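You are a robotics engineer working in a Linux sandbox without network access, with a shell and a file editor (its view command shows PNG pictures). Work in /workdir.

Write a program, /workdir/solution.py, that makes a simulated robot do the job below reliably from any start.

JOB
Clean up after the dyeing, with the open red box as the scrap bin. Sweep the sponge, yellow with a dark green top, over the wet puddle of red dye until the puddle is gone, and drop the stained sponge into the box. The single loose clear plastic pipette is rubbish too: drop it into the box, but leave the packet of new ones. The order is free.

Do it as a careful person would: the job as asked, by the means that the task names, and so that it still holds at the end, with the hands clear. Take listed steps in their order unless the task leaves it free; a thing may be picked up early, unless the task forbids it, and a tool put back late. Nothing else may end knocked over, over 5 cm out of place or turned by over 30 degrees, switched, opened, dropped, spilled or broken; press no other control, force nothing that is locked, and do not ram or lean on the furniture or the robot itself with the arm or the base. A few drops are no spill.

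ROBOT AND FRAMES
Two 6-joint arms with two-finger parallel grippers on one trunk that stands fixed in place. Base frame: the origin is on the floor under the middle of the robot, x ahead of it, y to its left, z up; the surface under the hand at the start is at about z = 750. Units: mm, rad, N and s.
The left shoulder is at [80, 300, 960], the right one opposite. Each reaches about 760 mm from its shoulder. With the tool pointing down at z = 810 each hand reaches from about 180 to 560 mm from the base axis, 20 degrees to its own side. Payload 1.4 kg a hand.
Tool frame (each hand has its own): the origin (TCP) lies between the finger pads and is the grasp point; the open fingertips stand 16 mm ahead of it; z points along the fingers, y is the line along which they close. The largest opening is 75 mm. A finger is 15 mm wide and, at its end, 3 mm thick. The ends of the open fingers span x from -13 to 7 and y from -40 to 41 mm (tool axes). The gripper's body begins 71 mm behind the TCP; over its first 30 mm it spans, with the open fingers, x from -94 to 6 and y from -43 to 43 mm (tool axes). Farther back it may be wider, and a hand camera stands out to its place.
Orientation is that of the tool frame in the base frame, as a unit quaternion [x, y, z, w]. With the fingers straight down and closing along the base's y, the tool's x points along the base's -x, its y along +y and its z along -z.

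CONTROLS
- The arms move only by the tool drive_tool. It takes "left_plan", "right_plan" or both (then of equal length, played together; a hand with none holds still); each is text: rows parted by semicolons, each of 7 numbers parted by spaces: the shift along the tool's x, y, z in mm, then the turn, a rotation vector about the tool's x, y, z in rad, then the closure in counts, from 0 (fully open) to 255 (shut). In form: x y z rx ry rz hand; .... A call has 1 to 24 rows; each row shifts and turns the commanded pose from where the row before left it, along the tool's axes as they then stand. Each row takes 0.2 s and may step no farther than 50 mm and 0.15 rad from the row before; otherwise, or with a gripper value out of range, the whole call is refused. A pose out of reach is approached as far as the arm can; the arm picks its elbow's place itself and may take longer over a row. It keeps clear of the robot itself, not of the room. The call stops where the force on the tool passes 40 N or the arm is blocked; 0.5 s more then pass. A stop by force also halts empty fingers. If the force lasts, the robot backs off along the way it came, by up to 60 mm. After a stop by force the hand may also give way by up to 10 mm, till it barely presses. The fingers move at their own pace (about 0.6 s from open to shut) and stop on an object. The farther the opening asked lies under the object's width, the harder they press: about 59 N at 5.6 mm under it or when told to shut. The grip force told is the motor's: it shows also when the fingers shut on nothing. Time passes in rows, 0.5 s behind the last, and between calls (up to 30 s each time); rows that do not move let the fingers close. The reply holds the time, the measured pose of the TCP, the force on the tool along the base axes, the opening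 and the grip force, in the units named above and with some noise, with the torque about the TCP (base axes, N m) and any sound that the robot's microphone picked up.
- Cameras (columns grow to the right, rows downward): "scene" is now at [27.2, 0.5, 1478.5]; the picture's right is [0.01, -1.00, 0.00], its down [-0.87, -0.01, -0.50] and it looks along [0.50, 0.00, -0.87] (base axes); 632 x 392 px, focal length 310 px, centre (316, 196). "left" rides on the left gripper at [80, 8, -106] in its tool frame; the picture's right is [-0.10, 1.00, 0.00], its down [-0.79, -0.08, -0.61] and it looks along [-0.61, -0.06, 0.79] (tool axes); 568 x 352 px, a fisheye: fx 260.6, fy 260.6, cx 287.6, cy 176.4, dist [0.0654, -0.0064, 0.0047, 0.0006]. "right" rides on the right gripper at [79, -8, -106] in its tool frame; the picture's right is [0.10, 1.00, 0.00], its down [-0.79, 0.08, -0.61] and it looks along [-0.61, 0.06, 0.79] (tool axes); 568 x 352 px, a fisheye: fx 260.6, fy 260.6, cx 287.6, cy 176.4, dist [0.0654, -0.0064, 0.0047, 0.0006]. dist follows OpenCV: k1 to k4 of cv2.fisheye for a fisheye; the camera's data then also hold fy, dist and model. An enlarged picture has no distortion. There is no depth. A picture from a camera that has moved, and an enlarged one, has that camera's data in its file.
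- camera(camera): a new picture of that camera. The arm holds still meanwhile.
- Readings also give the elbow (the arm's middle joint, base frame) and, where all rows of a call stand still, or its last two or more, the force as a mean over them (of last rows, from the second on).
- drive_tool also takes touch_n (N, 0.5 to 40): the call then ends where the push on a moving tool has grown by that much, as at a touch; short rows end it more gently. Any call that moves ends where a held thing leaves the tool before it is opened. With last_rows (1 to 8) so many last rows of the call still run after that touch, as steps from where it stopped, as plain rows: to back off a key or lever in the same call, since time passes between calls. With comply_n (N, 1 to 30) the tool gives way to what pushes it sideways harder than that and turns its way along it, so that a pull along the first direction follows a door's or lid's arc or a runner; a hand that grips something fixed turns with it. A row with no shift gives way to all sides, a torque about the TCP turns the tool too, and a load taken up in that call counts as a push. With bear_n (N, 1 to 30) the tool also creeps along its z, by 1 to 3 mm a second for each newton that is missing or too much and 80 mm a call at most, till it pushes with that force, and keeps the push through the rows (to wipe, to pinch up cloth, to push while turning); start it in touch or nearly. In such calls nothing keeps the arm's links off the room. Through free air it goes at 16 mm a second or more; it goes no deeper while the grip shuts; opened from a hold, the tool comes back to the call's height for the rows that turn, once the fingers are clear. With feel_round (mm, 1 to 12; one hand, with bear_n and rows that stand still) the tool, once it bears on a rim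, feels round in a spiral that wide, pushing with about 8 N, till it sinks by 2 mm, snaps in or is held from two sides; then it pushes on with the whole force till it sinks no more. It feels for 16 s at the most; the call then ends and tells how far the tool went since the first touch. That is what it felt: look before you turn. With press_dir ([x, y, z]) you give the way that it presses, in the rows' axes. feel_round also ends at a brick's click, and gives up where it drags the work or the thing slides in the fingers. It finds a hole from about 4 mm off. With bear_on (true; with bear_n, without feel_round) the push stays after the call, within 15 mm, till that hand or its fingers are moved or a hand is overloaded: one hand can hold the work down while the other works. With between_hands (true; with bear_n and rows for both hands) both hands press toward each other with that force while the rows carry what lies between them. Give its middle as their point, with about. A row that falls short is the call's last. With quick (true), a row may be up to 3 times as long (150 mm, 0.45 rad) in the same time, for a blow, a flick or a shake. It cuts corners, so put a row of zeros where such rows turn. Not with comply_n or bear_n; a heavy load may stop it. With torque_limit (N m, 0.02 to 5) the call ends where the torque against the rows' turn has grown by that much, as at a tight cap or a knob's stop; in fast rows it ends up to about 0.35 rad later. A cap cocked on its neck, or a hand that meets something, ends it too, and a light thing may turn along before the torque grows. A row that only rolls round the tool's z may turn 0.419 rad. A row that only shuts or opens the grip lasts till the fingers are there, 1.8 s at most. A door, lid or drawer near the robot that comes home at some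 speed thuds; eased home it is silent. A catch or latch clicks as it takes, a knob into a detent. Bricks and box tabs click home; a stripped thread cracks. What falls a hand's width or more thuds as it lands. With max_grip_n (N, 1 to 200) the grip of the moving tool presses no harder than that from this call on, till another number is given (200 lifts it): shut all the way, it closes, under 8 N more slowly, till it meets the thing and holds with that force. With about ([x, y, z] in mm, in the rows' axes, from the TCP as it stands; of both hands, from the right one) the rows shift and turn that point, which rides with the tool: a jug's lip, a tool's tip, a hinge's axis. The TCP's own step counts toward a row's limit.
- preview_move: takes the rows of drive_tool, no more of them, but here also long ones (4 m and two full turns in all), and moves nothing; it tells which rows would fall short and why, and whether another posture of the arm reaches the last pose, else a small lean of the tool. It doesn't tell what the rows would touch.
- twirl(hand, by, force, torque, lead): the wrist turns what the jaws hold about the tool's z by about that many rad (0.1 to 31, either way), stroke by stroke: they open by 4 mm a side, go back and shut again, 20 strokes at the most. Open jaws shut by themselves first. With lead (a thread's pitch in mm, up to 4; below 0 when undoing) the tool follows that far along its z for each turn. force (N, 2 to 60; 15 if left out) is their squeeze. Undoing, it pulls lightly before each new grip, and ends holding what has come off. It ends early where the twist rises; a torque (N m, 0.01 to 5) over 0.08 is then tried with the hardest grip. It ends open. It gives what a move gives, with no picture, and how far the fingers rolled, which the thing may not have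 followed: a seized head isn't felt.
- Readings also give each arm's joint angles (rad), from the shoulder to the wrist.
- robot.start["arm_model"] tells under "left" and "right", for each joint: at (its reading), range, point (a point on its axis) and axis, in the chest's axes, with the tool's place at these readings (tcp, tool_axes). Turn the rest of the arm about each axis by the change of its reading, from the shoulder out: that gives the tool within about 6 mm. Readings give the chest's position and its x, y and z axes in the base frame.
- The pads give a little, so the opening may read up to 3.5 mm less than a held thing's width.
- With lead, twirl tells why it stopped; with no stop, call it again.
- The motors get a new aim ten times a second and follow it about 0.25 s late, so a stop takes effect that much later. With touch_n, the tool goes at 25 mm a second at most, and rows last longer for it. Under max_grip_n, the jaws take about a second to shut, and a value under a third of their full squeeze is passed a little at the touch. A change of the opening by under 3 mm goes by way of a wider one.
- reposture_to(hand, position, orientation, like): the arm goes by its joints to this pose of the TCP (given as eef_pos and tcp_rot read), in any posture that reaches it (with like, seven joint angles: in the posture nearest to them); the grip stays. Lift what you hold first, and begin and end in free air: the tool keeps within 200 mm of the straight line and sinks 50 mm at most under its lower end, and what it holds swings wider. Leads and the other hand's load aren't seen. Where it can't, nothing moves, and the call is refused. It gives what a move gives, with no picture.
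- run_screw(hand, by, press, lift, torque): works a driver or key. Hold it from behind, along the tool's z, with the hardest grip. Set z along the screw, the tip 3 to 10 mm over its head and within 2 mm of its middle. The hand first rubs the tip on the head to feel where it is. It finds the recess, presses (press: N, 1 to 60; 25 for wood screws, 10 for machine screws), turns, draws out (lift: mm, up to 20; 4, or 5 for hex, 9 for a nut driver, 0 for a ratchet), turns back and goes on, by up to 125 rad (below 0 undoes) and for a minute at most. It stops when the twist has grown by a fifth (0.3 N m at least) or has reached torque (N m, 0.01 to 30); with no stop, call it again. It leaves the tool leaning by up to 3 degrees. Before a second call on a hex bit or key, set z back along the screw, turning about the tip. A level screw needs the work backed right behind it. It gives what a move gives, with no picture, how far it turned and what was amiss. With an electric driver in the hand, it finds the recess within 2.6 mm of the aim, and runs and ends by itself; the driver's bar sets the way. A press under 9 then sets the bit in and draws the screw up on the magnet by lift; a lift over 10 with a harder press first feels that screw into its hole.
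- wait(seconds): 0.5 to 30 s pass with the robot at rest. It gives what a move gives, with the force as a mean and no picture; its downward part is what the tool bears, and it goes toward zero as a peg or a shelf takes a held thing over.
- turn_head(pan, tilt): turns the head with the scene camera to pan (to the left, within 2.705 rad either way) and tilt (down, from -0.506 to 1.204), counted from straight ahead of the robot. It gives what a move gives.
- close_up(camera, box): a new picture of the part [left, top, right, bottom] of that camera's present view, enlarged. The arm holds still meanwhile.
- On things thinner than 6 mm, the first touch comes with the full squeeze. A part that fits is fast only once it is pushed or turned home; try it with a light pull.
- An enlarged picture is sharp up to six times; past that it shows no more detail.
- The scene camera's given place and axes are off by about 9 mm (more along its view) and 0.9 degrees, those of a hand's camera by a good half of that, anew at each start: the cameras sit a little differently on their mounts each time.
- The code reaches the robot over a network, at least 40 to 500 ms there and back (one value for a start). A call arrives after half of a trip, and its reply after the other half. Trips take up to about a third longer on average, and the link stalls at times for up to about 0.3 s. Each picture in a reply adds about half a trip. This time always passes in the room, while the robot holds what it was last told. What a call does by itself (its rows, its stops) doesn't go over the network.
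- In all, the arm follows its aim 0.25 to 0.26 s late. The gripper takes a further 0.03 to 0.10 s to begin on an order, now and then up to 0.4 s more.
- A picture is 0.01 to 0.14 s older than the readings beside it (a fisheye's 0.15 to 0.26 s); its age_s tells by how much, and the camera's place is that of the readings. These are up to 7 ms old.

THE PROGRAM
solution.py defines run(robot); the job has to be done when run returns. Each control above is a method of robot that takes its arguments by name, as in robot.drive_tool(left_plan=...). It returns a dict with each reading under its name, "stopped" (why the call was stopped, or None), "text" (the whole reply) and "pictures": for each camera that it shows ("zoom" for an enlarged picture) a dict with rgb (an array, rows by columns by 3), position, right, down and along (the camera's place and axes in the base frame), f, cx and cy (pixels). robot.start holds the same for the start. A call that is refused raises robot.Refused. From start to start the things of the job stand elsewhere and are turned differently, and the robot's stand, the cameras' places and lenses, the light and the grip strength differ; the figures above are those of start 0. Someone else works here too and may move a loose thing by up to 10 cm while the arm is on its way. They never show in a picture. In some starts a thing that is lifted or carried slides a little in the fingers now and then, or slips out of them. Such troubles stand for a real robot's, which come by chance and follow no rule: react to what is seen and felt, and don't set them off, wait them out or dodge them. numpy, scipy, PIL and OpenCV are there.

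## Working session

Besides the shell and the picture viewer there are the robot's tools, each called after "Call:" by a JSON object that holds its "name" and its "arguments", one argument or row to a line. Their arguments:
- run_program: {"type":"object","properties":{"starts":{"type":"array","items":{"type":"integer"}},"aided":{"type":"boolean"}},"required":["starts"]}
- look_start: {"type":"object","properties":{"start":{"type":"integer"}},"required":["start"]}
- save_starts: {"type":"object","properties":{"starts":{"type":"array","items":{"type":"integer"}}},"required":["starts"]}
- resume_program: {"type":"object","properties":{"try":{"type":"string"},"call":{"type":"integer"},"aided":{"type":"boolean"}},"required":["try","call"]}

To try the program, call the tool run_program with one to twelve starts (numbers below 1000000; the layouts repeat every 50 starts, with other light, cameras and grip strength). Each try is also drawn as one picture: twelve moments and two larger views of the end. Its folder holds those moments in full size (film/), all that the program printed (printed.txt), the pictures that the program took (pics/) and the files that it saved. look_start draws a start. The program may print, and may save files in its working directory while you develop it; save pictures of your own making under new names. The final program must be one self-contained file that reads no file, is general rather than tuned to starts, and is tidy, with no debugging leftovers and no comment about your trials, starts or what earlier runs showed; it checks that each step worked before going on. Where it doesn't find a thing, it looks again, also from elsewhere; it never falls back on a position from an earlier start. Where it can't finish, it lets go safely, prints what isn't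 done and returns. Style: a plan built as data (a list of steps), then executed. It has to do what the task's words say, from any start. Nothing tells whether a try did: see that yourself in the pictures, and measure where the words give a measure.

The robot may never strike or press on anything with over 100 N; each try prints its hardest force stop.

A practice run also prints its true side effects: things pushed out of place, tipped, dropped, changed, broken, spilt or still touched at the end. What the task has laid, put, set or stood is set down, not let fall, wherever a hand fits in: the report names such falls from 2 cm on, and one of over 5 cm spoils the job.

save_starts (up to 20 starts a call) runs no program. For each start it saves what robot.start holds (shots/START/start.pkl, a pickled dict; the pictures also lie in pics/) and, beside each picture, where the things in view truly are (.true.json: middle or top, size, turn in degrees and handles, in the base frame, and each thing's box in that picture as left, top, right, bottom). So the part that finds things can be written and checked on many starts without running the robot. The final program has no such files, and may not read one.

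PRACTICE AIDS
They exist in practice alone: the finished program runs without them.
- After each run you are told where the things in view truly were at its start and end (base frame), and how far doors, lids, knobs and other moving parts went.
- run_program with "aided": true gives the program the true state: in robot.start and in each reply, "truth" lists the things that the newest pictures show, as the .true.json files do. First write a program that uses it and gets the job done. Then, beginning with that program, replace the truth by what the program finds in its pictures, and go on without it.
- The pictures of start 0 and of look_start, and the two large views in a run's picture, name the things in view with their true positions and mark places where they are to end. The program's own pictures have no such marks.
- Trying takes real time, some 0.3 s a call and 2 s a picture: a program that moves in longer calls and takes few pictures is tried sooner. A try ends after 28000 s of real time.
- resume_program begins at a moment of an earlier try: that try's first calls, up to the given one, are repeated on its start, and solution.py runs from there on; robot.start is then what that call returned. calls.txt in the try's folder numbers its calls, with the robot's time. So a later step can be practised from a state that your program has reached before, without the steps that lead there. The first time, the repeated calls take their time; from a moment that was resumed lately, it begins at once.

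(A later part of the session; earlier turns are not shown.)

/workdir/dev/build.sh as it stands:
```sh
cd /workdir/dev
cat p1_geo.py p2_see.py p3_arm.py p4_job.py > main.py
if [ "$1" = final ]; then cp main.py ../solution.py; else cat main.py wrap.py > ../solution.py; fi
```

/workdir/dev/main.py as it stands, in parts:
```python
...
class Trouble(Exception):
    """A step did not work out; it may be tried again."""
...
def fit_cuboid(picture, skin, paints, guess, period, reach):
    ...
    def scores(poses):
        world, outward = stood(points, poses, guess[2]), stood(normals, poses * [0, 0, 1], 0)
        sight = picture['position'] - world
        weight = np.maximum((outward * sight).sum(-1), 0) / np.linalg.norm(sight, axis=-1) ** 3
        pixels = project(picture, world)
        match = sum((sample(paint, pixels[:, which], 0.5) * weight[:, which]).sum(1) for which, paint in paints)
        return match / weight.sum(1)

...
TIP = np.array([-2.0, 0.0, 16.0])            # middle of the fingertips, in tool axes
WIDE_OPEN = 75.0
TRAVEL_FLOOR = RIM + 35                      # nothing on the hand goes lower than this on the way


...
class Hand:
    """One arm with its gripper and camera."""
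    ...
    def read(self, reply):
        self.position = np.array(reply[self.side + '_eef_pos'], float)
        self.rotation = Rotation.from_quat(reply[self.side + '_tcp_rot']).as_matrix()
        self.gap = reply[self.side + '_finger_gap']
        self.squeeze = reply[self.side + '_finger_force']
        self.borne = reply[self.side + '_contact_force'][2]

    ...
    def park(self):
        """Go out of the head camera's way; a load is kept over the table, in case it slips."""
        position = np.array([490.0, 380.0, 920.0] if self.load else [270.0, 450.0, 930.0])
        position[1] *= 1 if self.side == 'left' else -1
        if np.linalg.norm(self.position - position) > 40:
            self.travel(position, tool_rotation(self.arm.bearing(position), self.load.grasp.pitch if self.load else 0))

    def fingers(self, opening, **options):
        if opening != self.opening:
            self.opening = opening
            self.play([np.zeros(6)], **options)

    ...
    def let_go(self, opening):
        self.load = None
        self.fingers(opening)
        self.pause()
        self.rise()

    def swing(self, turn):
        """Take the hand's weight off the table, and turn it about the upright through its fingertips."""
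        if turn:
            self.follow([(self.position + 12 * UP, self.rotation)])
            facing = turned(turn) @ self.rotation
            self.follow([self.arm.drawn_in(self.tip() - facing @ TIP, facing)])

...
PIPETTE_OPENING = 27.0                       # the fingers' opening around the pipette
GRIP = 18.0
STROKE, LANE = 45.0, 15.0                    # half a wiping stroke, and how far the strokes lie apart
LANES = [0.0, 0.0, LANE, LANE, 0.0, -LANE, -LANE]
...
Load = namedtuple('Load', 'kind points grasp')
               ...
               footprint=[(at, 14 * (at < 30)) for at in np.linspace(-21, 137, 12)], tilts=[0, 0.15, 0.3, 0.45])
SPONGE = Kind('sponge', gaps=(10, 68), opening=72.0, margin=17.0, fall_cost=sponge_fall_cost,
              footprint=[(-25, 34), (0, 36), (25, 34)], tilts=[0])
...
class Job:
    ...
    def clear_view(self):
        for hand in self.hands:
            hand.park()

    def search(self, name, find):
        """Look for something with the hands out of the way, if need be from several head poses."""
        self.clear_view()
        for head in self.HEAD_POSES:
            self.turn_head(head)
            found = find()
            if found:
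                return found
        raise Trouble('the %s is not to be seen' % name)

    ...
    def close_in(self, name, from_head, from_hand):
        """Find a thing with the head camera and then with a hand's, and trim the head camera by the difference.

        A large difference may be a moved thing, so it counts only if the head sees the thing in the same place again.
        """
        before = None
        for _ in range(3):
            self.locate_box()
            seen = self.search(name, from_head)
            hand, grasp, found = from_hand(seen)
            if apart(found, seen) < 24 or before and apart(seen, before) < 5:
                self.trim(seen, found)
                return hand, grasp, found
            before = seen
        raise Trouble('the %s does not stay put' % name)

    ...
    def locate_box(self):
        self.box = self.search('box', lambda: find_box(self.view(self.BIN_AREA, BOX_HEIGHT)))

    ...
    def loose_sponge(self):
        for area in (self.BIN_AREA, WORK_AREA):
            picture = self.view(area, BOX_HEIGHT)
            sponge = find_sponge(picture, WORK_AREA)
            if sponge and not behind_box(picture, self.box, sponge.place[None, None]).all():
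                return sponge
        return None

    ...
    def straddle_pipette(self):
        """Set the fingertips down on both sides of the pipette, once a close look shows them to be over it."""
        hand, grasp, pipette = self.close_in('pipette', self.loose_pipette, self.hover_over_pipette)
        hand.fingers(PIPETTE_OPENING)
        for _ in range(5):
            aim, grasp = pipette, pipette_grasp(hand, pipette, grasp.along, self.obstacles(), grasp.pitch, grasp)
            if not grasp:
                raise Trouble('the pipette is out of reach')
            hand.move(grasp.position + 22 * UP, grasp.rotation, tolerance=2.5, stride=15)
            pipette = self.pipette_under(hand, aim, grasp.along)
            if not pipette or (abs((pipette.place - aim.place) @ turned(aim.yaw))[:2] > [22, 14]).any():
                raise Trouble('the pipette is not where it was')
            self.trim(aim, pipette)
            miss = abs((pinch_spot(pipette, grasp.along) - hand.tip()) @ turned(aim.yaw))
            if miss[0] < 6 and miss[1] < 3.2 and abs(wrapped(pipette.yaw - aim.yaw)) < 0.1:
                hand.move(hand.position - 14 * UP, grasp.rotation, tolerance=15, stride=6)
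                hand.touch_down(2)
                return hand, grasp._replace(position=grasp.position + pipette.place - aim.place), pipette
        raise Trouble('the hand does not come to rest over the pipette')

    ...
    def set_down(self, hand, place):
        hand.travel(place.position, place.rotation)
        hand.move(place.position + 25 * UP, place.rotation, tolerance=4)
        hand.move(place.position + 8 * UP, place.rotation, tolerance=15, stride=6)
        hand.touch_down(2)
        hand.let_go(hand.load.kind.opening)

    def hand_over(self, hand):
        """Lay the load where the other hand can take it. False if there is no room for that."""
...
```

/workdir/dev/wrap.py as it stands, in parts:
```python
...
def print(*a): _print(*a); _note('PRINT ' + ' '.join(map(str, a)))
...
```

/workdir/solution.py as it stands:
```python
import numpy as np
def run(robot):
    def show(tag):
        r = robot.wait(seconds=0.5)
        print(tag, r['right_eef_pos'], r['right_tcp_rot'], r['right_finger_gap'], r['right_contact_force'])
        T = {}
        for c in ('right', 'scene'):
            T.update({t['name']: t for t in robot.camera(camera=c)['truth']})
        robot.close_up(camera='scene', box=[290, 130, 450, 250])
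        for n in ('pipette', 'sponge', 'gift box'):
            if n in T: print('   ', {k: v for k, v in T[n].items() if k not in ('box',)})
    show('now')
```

Call:
{"name": "resume_program", "arguments": {
  "try": "041_start256",
  "call": 127,
  "aided": true
}}

```text
start 256: the program ran to its end; ended at 236 s after 4 calls; force stops 0; side effects: sponge is still touched; picture: runs/043_start256/film.png
truly, at the start (base frame, mm): sponge middle [366.0, -113.0, 766.0]; gift box middle [557.0, -53.0, 798.0], turned 93.0 degrees; pipette middle [494.0, 212.0, 758.0], turned 33.0 degrees; spice mould middle [425.0, 375.0, 760.0], turned -90.0 degrees; square glass middle [510.0, 301.0, 780.0], turned -93.0 degrees; place mat middle [477.0, 249.0, 751.0], turned -90.0 degrees; wooden wick holder middle [498.0, 235.0, 752.0], turned 38.0 degrees; paper cup middle [542.0, 389.0, 796.0], turned 108.0 degrees; long candle wick middle [582.0, 284.0, 757.0], turned -85.0 degrees; melting pot middle [488.0, 118.0, 773.0], turned -89.0 degrees; short candle wick middle [680.0, -304.0, 756.0], turned 0.0 degrees; short candle wick middle [680.0, -330.0, 756.0], turned 3.0 degrees; short candle wick middle [680.0, -355.0, 756.0], turned 6.0 degrees; taper candle middle [713.0, 197.0, 962.0], turned -90.0 degrees; wooden wick holder middle [690.0, -415.0, 751.0], turned -2.0 degrees; leaf mould middle [708.0, 365.0, 755.0], turned -50.0 degrees
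truly, at the end (base frame, mm): sponge middle [546.0, -40.0, 858.0]; gift box middle [557.0, -53.0, 798.0], turned 93.0 degrees; pipette middle [570.0, -81.0, 806.0], turned -31.0 degrees; melting pot middle [491.0, 116.0, 773.0], turned -89.0 degrees; spice mould middle [426.0, 371.0, 760.0], turned -90.0 degrees; dried orange slice middle [782.0, 72.0, 784.0], turned -100.0 degrees; round glass bowl middle [784.0, 69.0, 786.0], turned -90.0 degrees; taper candle middle [713.0, 197.0, 962.0], turned -90.0 degrees; paper cup middle [543.0, 386.0, 796.0], turned 108.0 degrees; paper towel middle [421.0, 644.0, 751.0], its own corners [[312.0, 533.0, 754.0], [528.0, 531.0, 753.0], [530.0, 756.0, 757.0], [314.0, 758.0, 754.0]], 100% lying open; candlestick middle [713.0, 197.0, 818.0], turned -60.0 degrees; dye bottle cap middle [787.0, 124.0, 791.0], turned -90.0 degrees; wooden wick holder middle [500.0, 231.0, 752.0], turned 39.0 degrees; fragrance bottle cap middle [568.0, 450.0, 806.0], turned -98.0 degrees; paper towel middle [431.0, 655.0, 750.0], its own corners [[371.0, 512.0, 750.0], [577.0, 602.0, 750.0], [491.0, 799.0, 752.0], [285.0, 709.0, 748.0]], 100% lying open; short candle wick middle [680.0, -304.0, 756.0], turned 0.0 degrees
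now [547.7, -40.1, 899.1] [-0.053, 0.962, 0.025, 0.265] 72.2 [1.8, -0.4, -1.4]
    {'name': 'pipette', 'centre': [570.0, -81.0, 806.0], 'size': [158.0, 12.0, 13.0], 'yaw': -31.0, 'tilt': 39, 'foot_top_z': [751.0, 860.0]}
    {'name': 'sponge', 'centre': [546.0, -40.0, 858.0], 'corners': [[599.0, -26.0, 862.0], [517.0, 5.0, 846.0], [493.0, -55.0, 853.0], [576.0, -86.0, 870.0]], 'top_z': 887.0}
    {'name': 'gift box', 'centre': [557.0, -53.0, 798.0], 'size': [131.0, 131.0, 97.0], 'yaw': 93.0, 'tilt': 0, 'foot_top_z': [750.0, 847.0]}
```

```bash
cd /workdir && ls runs/043_start256/pics | grep png | tail -5; python3 - <<'EOF'
import cv2,numpy as np,glob
f=sorted(glob.glob('runs/043_start256/pics/*.png'))
a=cv2.imread([x for x in f if 'right' in x][-1]); b=cv2.imread([x for x in f if 'zoom' in x][-1]); c=cv2.imread('runs/041_start256/pics/078_right.png')
g=lambda im:(255*(im/255.)**0.6).astype(np.uint8)
cv2.imwrite('out/m.png',np.hstack([g(cv2.resize(a,(632,392))),g(b),g(cv2.resize(c,(632,392)))]))
EOF
grep -h 'GRIP right\|gap\|LET GO sp\|plan_drop' runs/042_start256/trace.txt | cut -c1-140
```

```text
158_right.png
159_scene.png
160_zoom.png
15 t12 plan_drop [529.  -7. 866.] ypr[-47.  46.   0.] cost 0 along 0
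15 t12 plan_drop [510. -85. 901.] ypr[ 80. -10. -32.] cost 0 along 0
30 t44    gap 11.8
32 t47 plan_drop [531. -33. 867.] ypr[-35.  55.   0.] cost 0 along 0
37 t56 LET GO pipette at [531. -34. 868.] gap 11.8 planned pts [571. -62. 907.]
65 t107 GRIP right [ 357. -105.  776.] ypr[-22.  21.   0.] cost 10 along 0 at [ 356. -105.  776.]
66 t111    gap 33.8
119 t215 plan_drop [548. -42. 840.] ypr[ 7. 31.  1.] cost 0 along 0
127 t225 LET GO sponge at [549. -40. 839.] gap 27.0 planned pts [558. -39. 831.]
```

View /workdir/out/m.png

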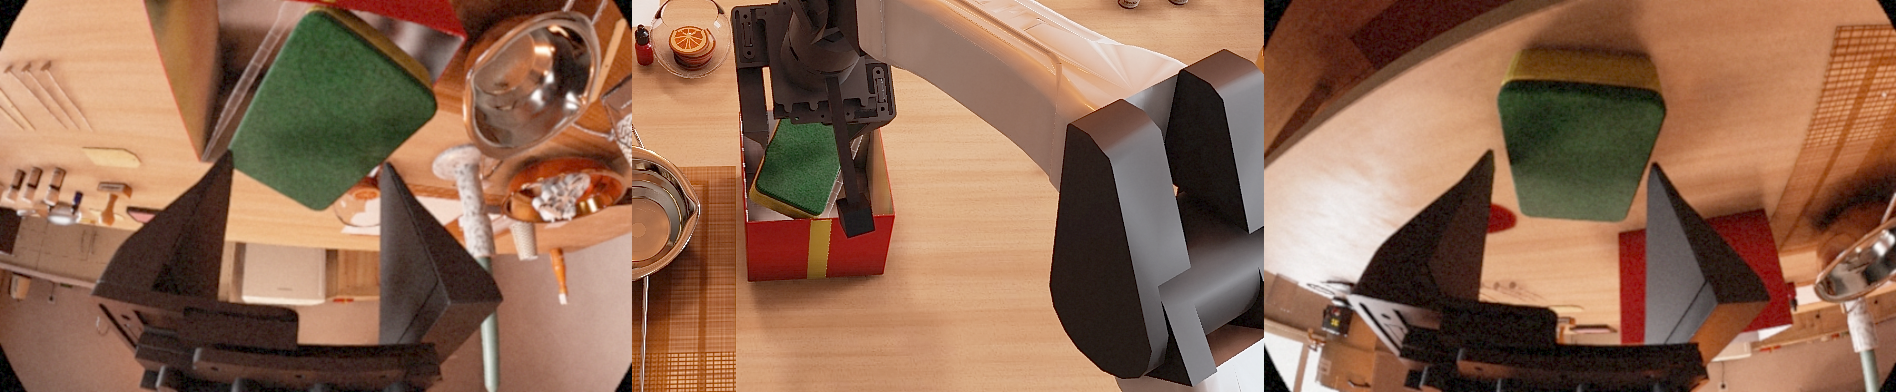

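```bash
cd /workdir/dev && for f in p1_geo p2_see p3_arm p4_job; do cp $f.py $f.bak41; done && python3 - <<'EOF'
def sub(s, a, b):
    assert s.count(a) == 1, (s.count(a), a)
    return s.replace(a, b)
s = open('p2_see.py').read()
s = sub(s, "return match / weight.sum(1)", "return match / (weight.sum(1) + 1e-12)")
open('p2_see.py', 'w').write(s)
s = open('p3_arm.py').read()
s = sub(s, """    def swing(self, turn):
""", '''    def shed(self):
        """Let the load fall. Shutting the raised fingers finds a load that is wedged between them, and frees it."""
        load = self.load
        for _ in range(3):
            self.let_go(load.kind.opening)
            self.fingers(0.0, max_grip_n=GRIP)
            if self.gap < 3:
                self.fingers(load.kind.opening)
                return
            self.load = load
        raise Trouble('the %s does not come out of the fingers' % load.kind.name)

    def swing(self, turn):
''')
s = sub(s, "WIDE_OPEN = 75.0\n", "WIDE_OPEN = 75.0\nGRIP = 18.0\n")
open('p3_arm.py', 'w').write(s)
s = open('p4_job.py').read()
s = sub(s, "GRIP = 18.0\n", "")
s = sub(s, "opening=72.0", "opening=WIDE_OPEN")
s = sub(s, """                hand.let_go(hand.load.kind.opening)
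                return True
""", """                hand.shed()
                return True
""")
s = sub(s, """        self.clear_view()
        if self.loose_sponge():
""", """        self.locate_box()
        if self.loose_sponge():
""")
open('p4_job.py', 'w').write(s)
EOF
sh build.sh; awk 'length>120 {print FILENAME": "FNR}' main.py; python3 -c "import main"; cd ..; ls runs/041_start257/pics | grep 'left.png\|right.png' | tr '\n' ' '; python3 - <<'EOF'
import cv2,numpy as np,glob
f=[x for x in sorted(glob.glob('runs/041_start257/pics/*_left.png'))][2:22]
V=[]
for x in f:
    im=cv2.imread(x)[20:260,130:440].copy(); cv2.putText(im,x[-12:-9],(2,14),0,0.5,(255,255,255)); V.append(im)
while len(V)%5: V.append(V[0]*0)
cv2.imwrite('out/m.png',np.vstack([np.hstack(V[i:i+5]) for i in range(0,len(V),5)]))
EOF
```

```text
000_left.png 000_right.png 007_left.png 012_right.png 024_left.png 037_left.png 042_left.png 060_left.png 066_left.png 070_left.png 075_left.png 081_left.png 087_left.png 102_left.png 107_left.png 112_left.png 121_left.png 126_left.png 130_left.png 146_left.png 150_left.png 155_left.png 159_left.png 163_left.png 190_left.png 195_left.png 228_right.png 232_right.png 236_right.png 239_right.png 242_right.png 
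```

View /workdir/out/m.png

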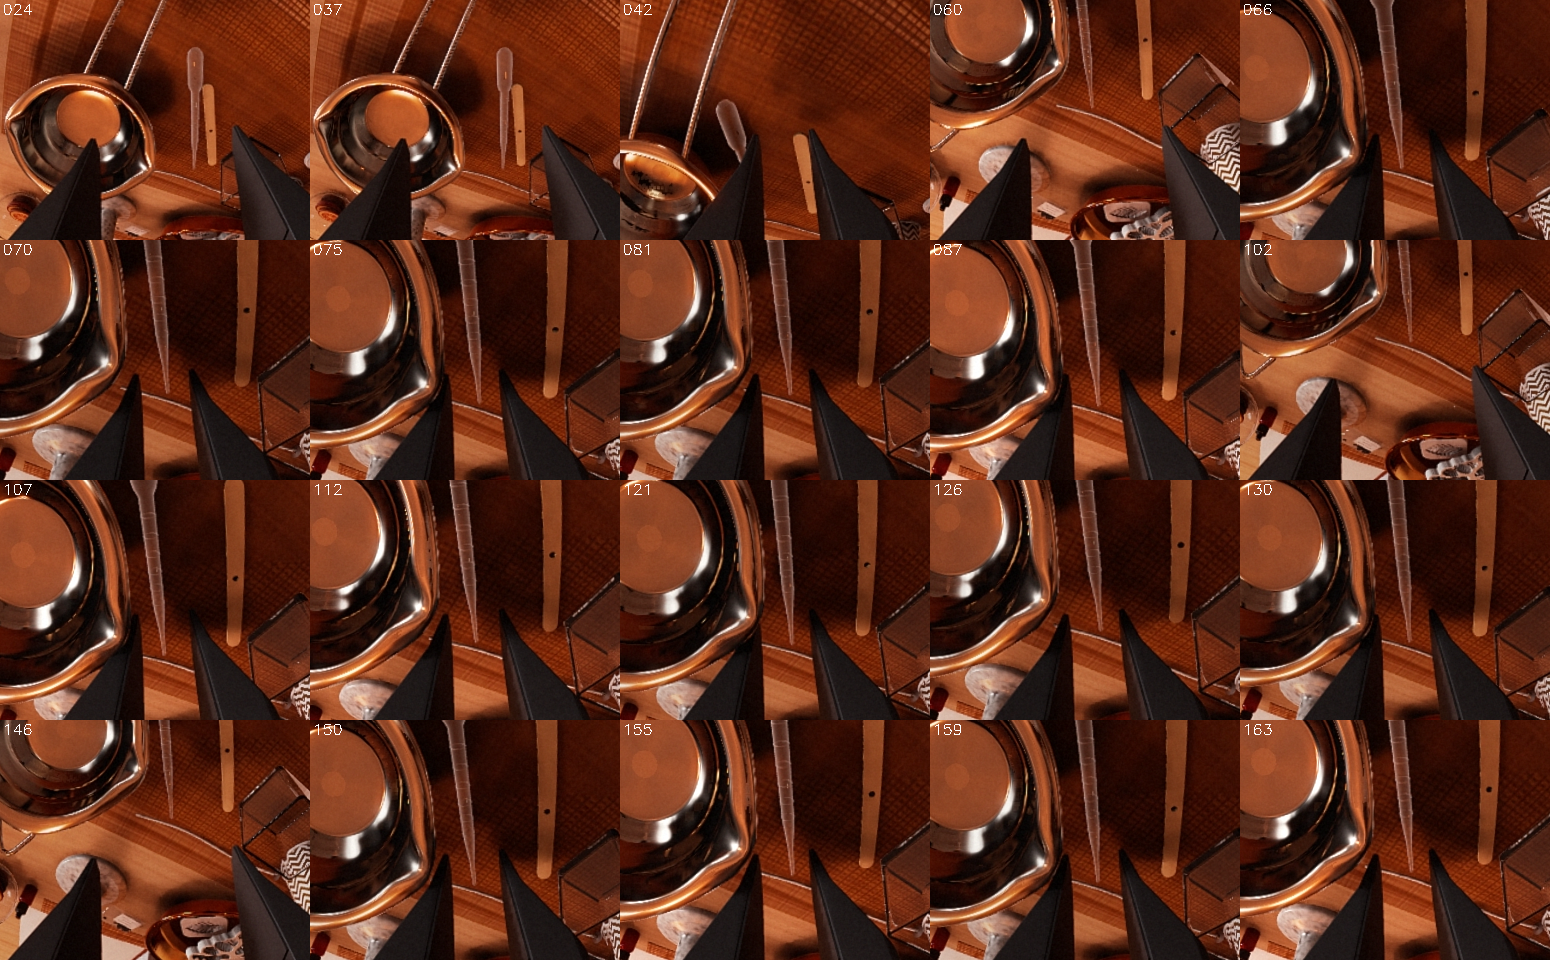

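```bash
cd /workdir/dev && python3 - <<'EOF'
def sub(s, a, b):
    assert s.count(a) == 1, (s.count(a), a)
    return s.replace(a, b)
s = open('p4_job.py').read()
s = sub(s, """        for _ in range(5):
            aim, grasp = pipette, pipette_grasp""", """        for leeway in (6, 7, 9, 10, 11):     # along the pipette, where the joints' play may keep the hand from settling
            aim, grasp = pipette, pipette_grasp""")
s = sub(s, "if miss[0] < 6 and miss[1] < 3.2", "if miss[0] < leeway and miss[1] < 3.2")
open('p4_job.py', 'w').write(s)
EOF
sh build.sh; awk 'length>120 {print FILENAME": "FNR}' main.py; cat main.py - > ../solution.py <<'EOF'

def run(robot):
    import pickle
    d = pickle.load(open('/workdir/shots/6/start.pkl', 'rb'))
    d.update({k: v for k, v in robot.wait(seconds=0.5).items() if k != 'pictures'})
    class R:
        start = d
        def __getattr__(s, n):
            def g(**kw):
                r = getattr(robot, n)(**kw); print(n, r.get('right_eef_pos'), r.get('right_finger_gap'), r.get('stopped')); return r
            return g
    h = Hand(R(), 'right'); h.opening = 0.0
    h.load = Load(SPONGE._replace(opening=72.0), np.zeros((1, 3)), None)
    h.shed()
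    print([t for t in robot.camera(camera='right')['truth'] if t['name'] in ('sponge', 'pipette')])
    h.park()
EOF
```

```text
(no output)
```

Call:
{"name": "resume_program", "arguments": {
  "try": "041_start256",
  "call": 123,
  "aided": true
}}

```text
start 256: the program ran to its end; ended at 246 s after 9 calls; force stops 0; side effects: none; picture: runs/044_start256/film.png
truly, at the start (base frame, mm): sponge middle [366.0, -113.0, 766.0]; gift box middle [557.0, -53.0, 798.0], turned 93.0 degrees; pipette middle [494.0, 212.0, 758.0], turned 33.0 degrees; spice mould middle [425.0, 375.0, 760.0], turned -90.0 degrees; square glass middle [510.0, 301.0, 780.0], turned -93.0 degrees; place mat middle [477.0, 249.0, 751.0], turned -90.0 degrees; wooden wick holder middle [498.0, 235.0, 752.0], turned 38.0 degrees; paper cup middle [542.0, 389.0, 796.0], turned 108.0 degrees; long candle wick middle [582.0, 284.0, 757.0], turned -85.0 degrees; melting pot middle [488.0, 118.0, 773.0], turned -89.0 degrees; short candle wick middle [680.0, -304.0, 756.0], turned 0.0 degrees; short candle wick middle [680.0, -330.0, 756.0], turned 3.0 degrees; short candle wick middle [680.0, -355.0, 756.0], turned 6.0 degrees; taper candle middle [713.0, 197.0, 962.0], turned -90.0 degrees; wooden wick holder middle [690.0, -415.0, 751.0], turned -2.0 degrees; leaf mould middle [708.0, 365.0, 755.0], turned -50.0 degrees
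truly, at the end (base frame, mm): sponge middle [564.0, -39.0, 770.0]; gift box middle [557.0, -53.0, 798.0], turned 93.0 degrees; pipette middle [563.0, -108.0, 804.0], turned 3.0 degrees; spice mould middle [426.0, 371.0, 760.0], turned -90.0 degrees; paper cup middle [543.0, 386.0, 796.0], turned 108.0 degrees; paper towel middle [421.0, 644.0, 751.0], its own corners [[312.0, 533.0, 754.0], [528.0, 531.0, 753.0], [530.0, 756.0, 757.0], [314.0, 758.0, 754.0]], 100% lying open; fragrance bottle cap middle [568.0, 450.0, 806.0], turned -98.0 degrees; paper towel middle [431.0, 655.0, 750.0], its own corners [[371.0, 512.0, 750.0], [577.0, 602.0, 750.0], [491.0, 799.0, 752.0], [285.0, 709.0, 748.0]], 100% lying open; square glass middle [511.0, 297.0, 780.0], turned -92.0 degrees; fragrance bottle middle [568.0, 450.0, 780.0], turned -98.0 degrees; place mat middle [479.0, 245.0, 751.0], turned -90.0 degrees; wooden wick holder middle [500.0, 231.0, 752.0], turned 39.0 degrees; long candle wick middle [584.0, 281.0, 757.0], turned -84.0 degrees; candle tin middle [650.0, -530.0, 773.0], turned -90.0 degrees; melting pot middle [491.0, 116.0, 773.0], turned -89.0 degrees; candle tin middle [645.0, -620.0, 773.0], turned -90.0 degrees
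drive_tool [547.2, -40.1, 840.4] 72.2 None
wait [547.1, -40.0, 840.4] 72.2 None
drive_tool [545.4, -41.1, 880.4] 72.2 None
drive_tool [548.1, -39.8, 900.3] 72.2 None
drive_tool [548.2, -39.0, 904.1] 1.0 None
drive_tool [548.2, -39.1, 904.2] 72.5 None
[{'name': 'sponge', 'centre': [564.0, -39.0, 770.0], 'corners': [[613.0, -16.0, 783.0], [525.0, -2.0, 783.0], [515.0, -61.0, 783.0], [604.0, -76.0, 783.0]], 'top_z': 786.0}, {'name': 'pipette', 'centre': [563.0, -108.0, 804.0], 'size': [158.0, 12.0, 13.0], 'yaw': 3.0, 'tilt': 94, 'foot_top_z': [752.0, 857.0]}]
drive_tool [270.6, -449.5, 928.9] 72.5 None
```

```bash
cd /workdir && sed -i "s/h = Hand(R(), 'right'); h.opening = 0.0/h = Hand(R(), 'right'); h.opening = 72.0; print([t['centre'] for t in robot.camera(camera='right')['truth'] if t['name'] == 'sponge'])/" solution.py && tail -6 solution.py
```

```text
            return g
    h = Hand(R(), 'right'); h.opening = 72.0; print([t['centre'] for t in robot.camera(camera='right')['truth'] if t['name'] == 'sponge'])
    h.load = Load(SPONGE._replace(opening=72.0), np.zeros((1, 3)), None)
    h.shed()
    print([t for t in robot.camera(camera='right')['truth'] if t['name'] in ('sponge', 'pipette')])
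    h.park()
```

Call:
{"name": "resume_program", "arguments": {
  "try": "041_start256",
  "call": 127,
  "aided": true
}}

```text
start 256: the program ran to its end; ended at 248 s after 7 calls; force stops 0; side effects: none; picture: runs/045_start256/film.png
truly, at the start (base frame, mm): sponge middle [366.0, -113.0, 766.0]; gift box middle [557.0, -53.0, 798.0], turned 93.0 degrees; pipette middle [494.0, 212.0, 758.0], turned 33.0 degrees; spice mould middle [425.0, 375.0, 760.0], turned -90.0 degrees; square glass middle [510.0, 301.0, 780.0], turned -93.0 degrees; place mat middle [477.0, 249.0, 751.0], turned -90.0 degrees; wooden wick holder middle [498.0, 235.0, 752.0], turned 38.0 degrees; paper cup middle [542.0, 389.0, 796.0], turned 108.0 degrees; long candle wick middle [582.0, 284.0, 757.0], turned -85.0 degrees; melting pot middle [488.0, 118.0, 773.0], turned -89.0 degrees; short candle wick middle [680.0, -304.0, 756.0], turned 0.0 degrees; short candle wick middle [680.0, -330.0, 756.0], turned 3.0 degrees; short candle wick middle [680.0, -355.0, 756.0], turned 6.0 degrees; taper candle middle [713.0, 197.0, 962.0], turned -90.0 degrees; wooden wick holder middle [690.0, -415.0, 751.0], turned -2.0 degrees; leaf mould middle [708.0, 365.0, 755.0], turned -50.0 degrees
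truly, at the end (base frame, mm): sponge middle [553.0, -57.0, 770.0]; gift box middle [557.0, -53.0, 798.0], turned 93.0 degrees; spice mould middle [426.0, 371.0, 760.0], turned -90.0 degrees; paper cup middle [543.0, 386.0, 796.0], turned 108.0 degrees; paper towel middle [421.0, 644.0, 751.0], its own corners [[312.0, 533.0, 754.0], [528.0, 531.0, 753.0], [530.0, 756.0, 757.0], [314.0, 758.0, 754.0]], 100% lying open; fragrance bottle cap middle [568.0, 450.0, 806.0], turned -98.0 degrees; paper towel middle [431.0, 655.0, 750.0], its own corners [[371.0, 512.0, 750.0], [577.0, 602.0, 750.0], [491.0, 799.0, 752.0], [285.0, 709.0, 748.0]], 100% lying open; square glass middle [511.0, 297.0, 780.0], turned -92.0 degrees; fragrance bottle middle [568.0, 450.0, 780.0], turned -98.0 degrees; place mat middle [479.0, 245.0, 751.0], turned -90.0 degrees; wooden wick holder middle [500.0, 231.0, 752.0], turned 39.0 degrees; long candle wick middle [584.0, 281.0, 757.0], turned -84.0 degrees; candle tin middle [650.0, -530.0, 773.0], turned -90.0 degrees; melting pot middle [491.0, 116.0, 773.0], turned -89.0 degrees; candle tin middle [645.0, -620.0, 773.0], turned -90.0 degrees; short candle wick middle [680.0, -330.0, 756.0], turned 3.0 degrees
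[[546.0, -40.0, 858.0]]
wait [547.7, -40.0, 899.3] 72.2 None
drive_tool [548.5, -39.4, 906.2] 0.0 None
drive_tool [549.0, -39.9, 907.7] 72.2 None
[{'name': 'sponge', 'centre': [553.0, -57.0, 770.0], 'corners': [[604.0, -41.0, 783.0], [518.0, -16.0, 783.0], [502.0, -73.0, 771.0], [588.0, -98.0, 783.0]], 'top_z': 786.0}, {'name': 'pipette', 'centre': [562.0, -109.0, 805.0], 'size': [158.0, 12.0, 13.0], 'yaw': -6.0, 'tilt': 81, 'foot_top_z': [751.0, 858.0]}]
drive_tool [269.8, -449.3, 929.8] 72.2 None
```

```bash
cd /workdir && sh dev/build.sh final && cp solution.py dev/final_046.py && cat > dev/evf.py <<'EOF'
import sys,glob,json,cv2,numpy as np
V=[]
for run in sorted(glob.glob('/workdir/runs/%s_*'%sys.argv[1]),key=lambda r:int(r.split('start')[1])):
    Z=[(f,json.load(open(f))) for f in sorted(glob.glob(run+'/pics/*_zoom.json'))]
    w=[f for f,j in Z if j['f']>1600][-1]
    a=cv2.resize(cv2.imread(w[:-4]+'png'),(316,196),interpolation=cv2.INTER_AREA)
    b=cv2.resize(cv2.imread(Z[-3][0][:-4]+'png')[0:300,60:544],(316,196),interpolation=cv2.INTER_AREA)
    im=np.vstack([a,b]); cv2.putText(im,run.split('start')[1],(2,14),0,0.5,(255,255,255)); V.append(im)
while len(V)%6: V.append(V[0]*0)
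cv2.imwrite('/workdir/out/m.png',np.vstack([np.hstack(V[i:i+6]) for i in range(0,len(V),6)]))
EOF
python3 dev/evf.py 041
```

```text
(no output)
```

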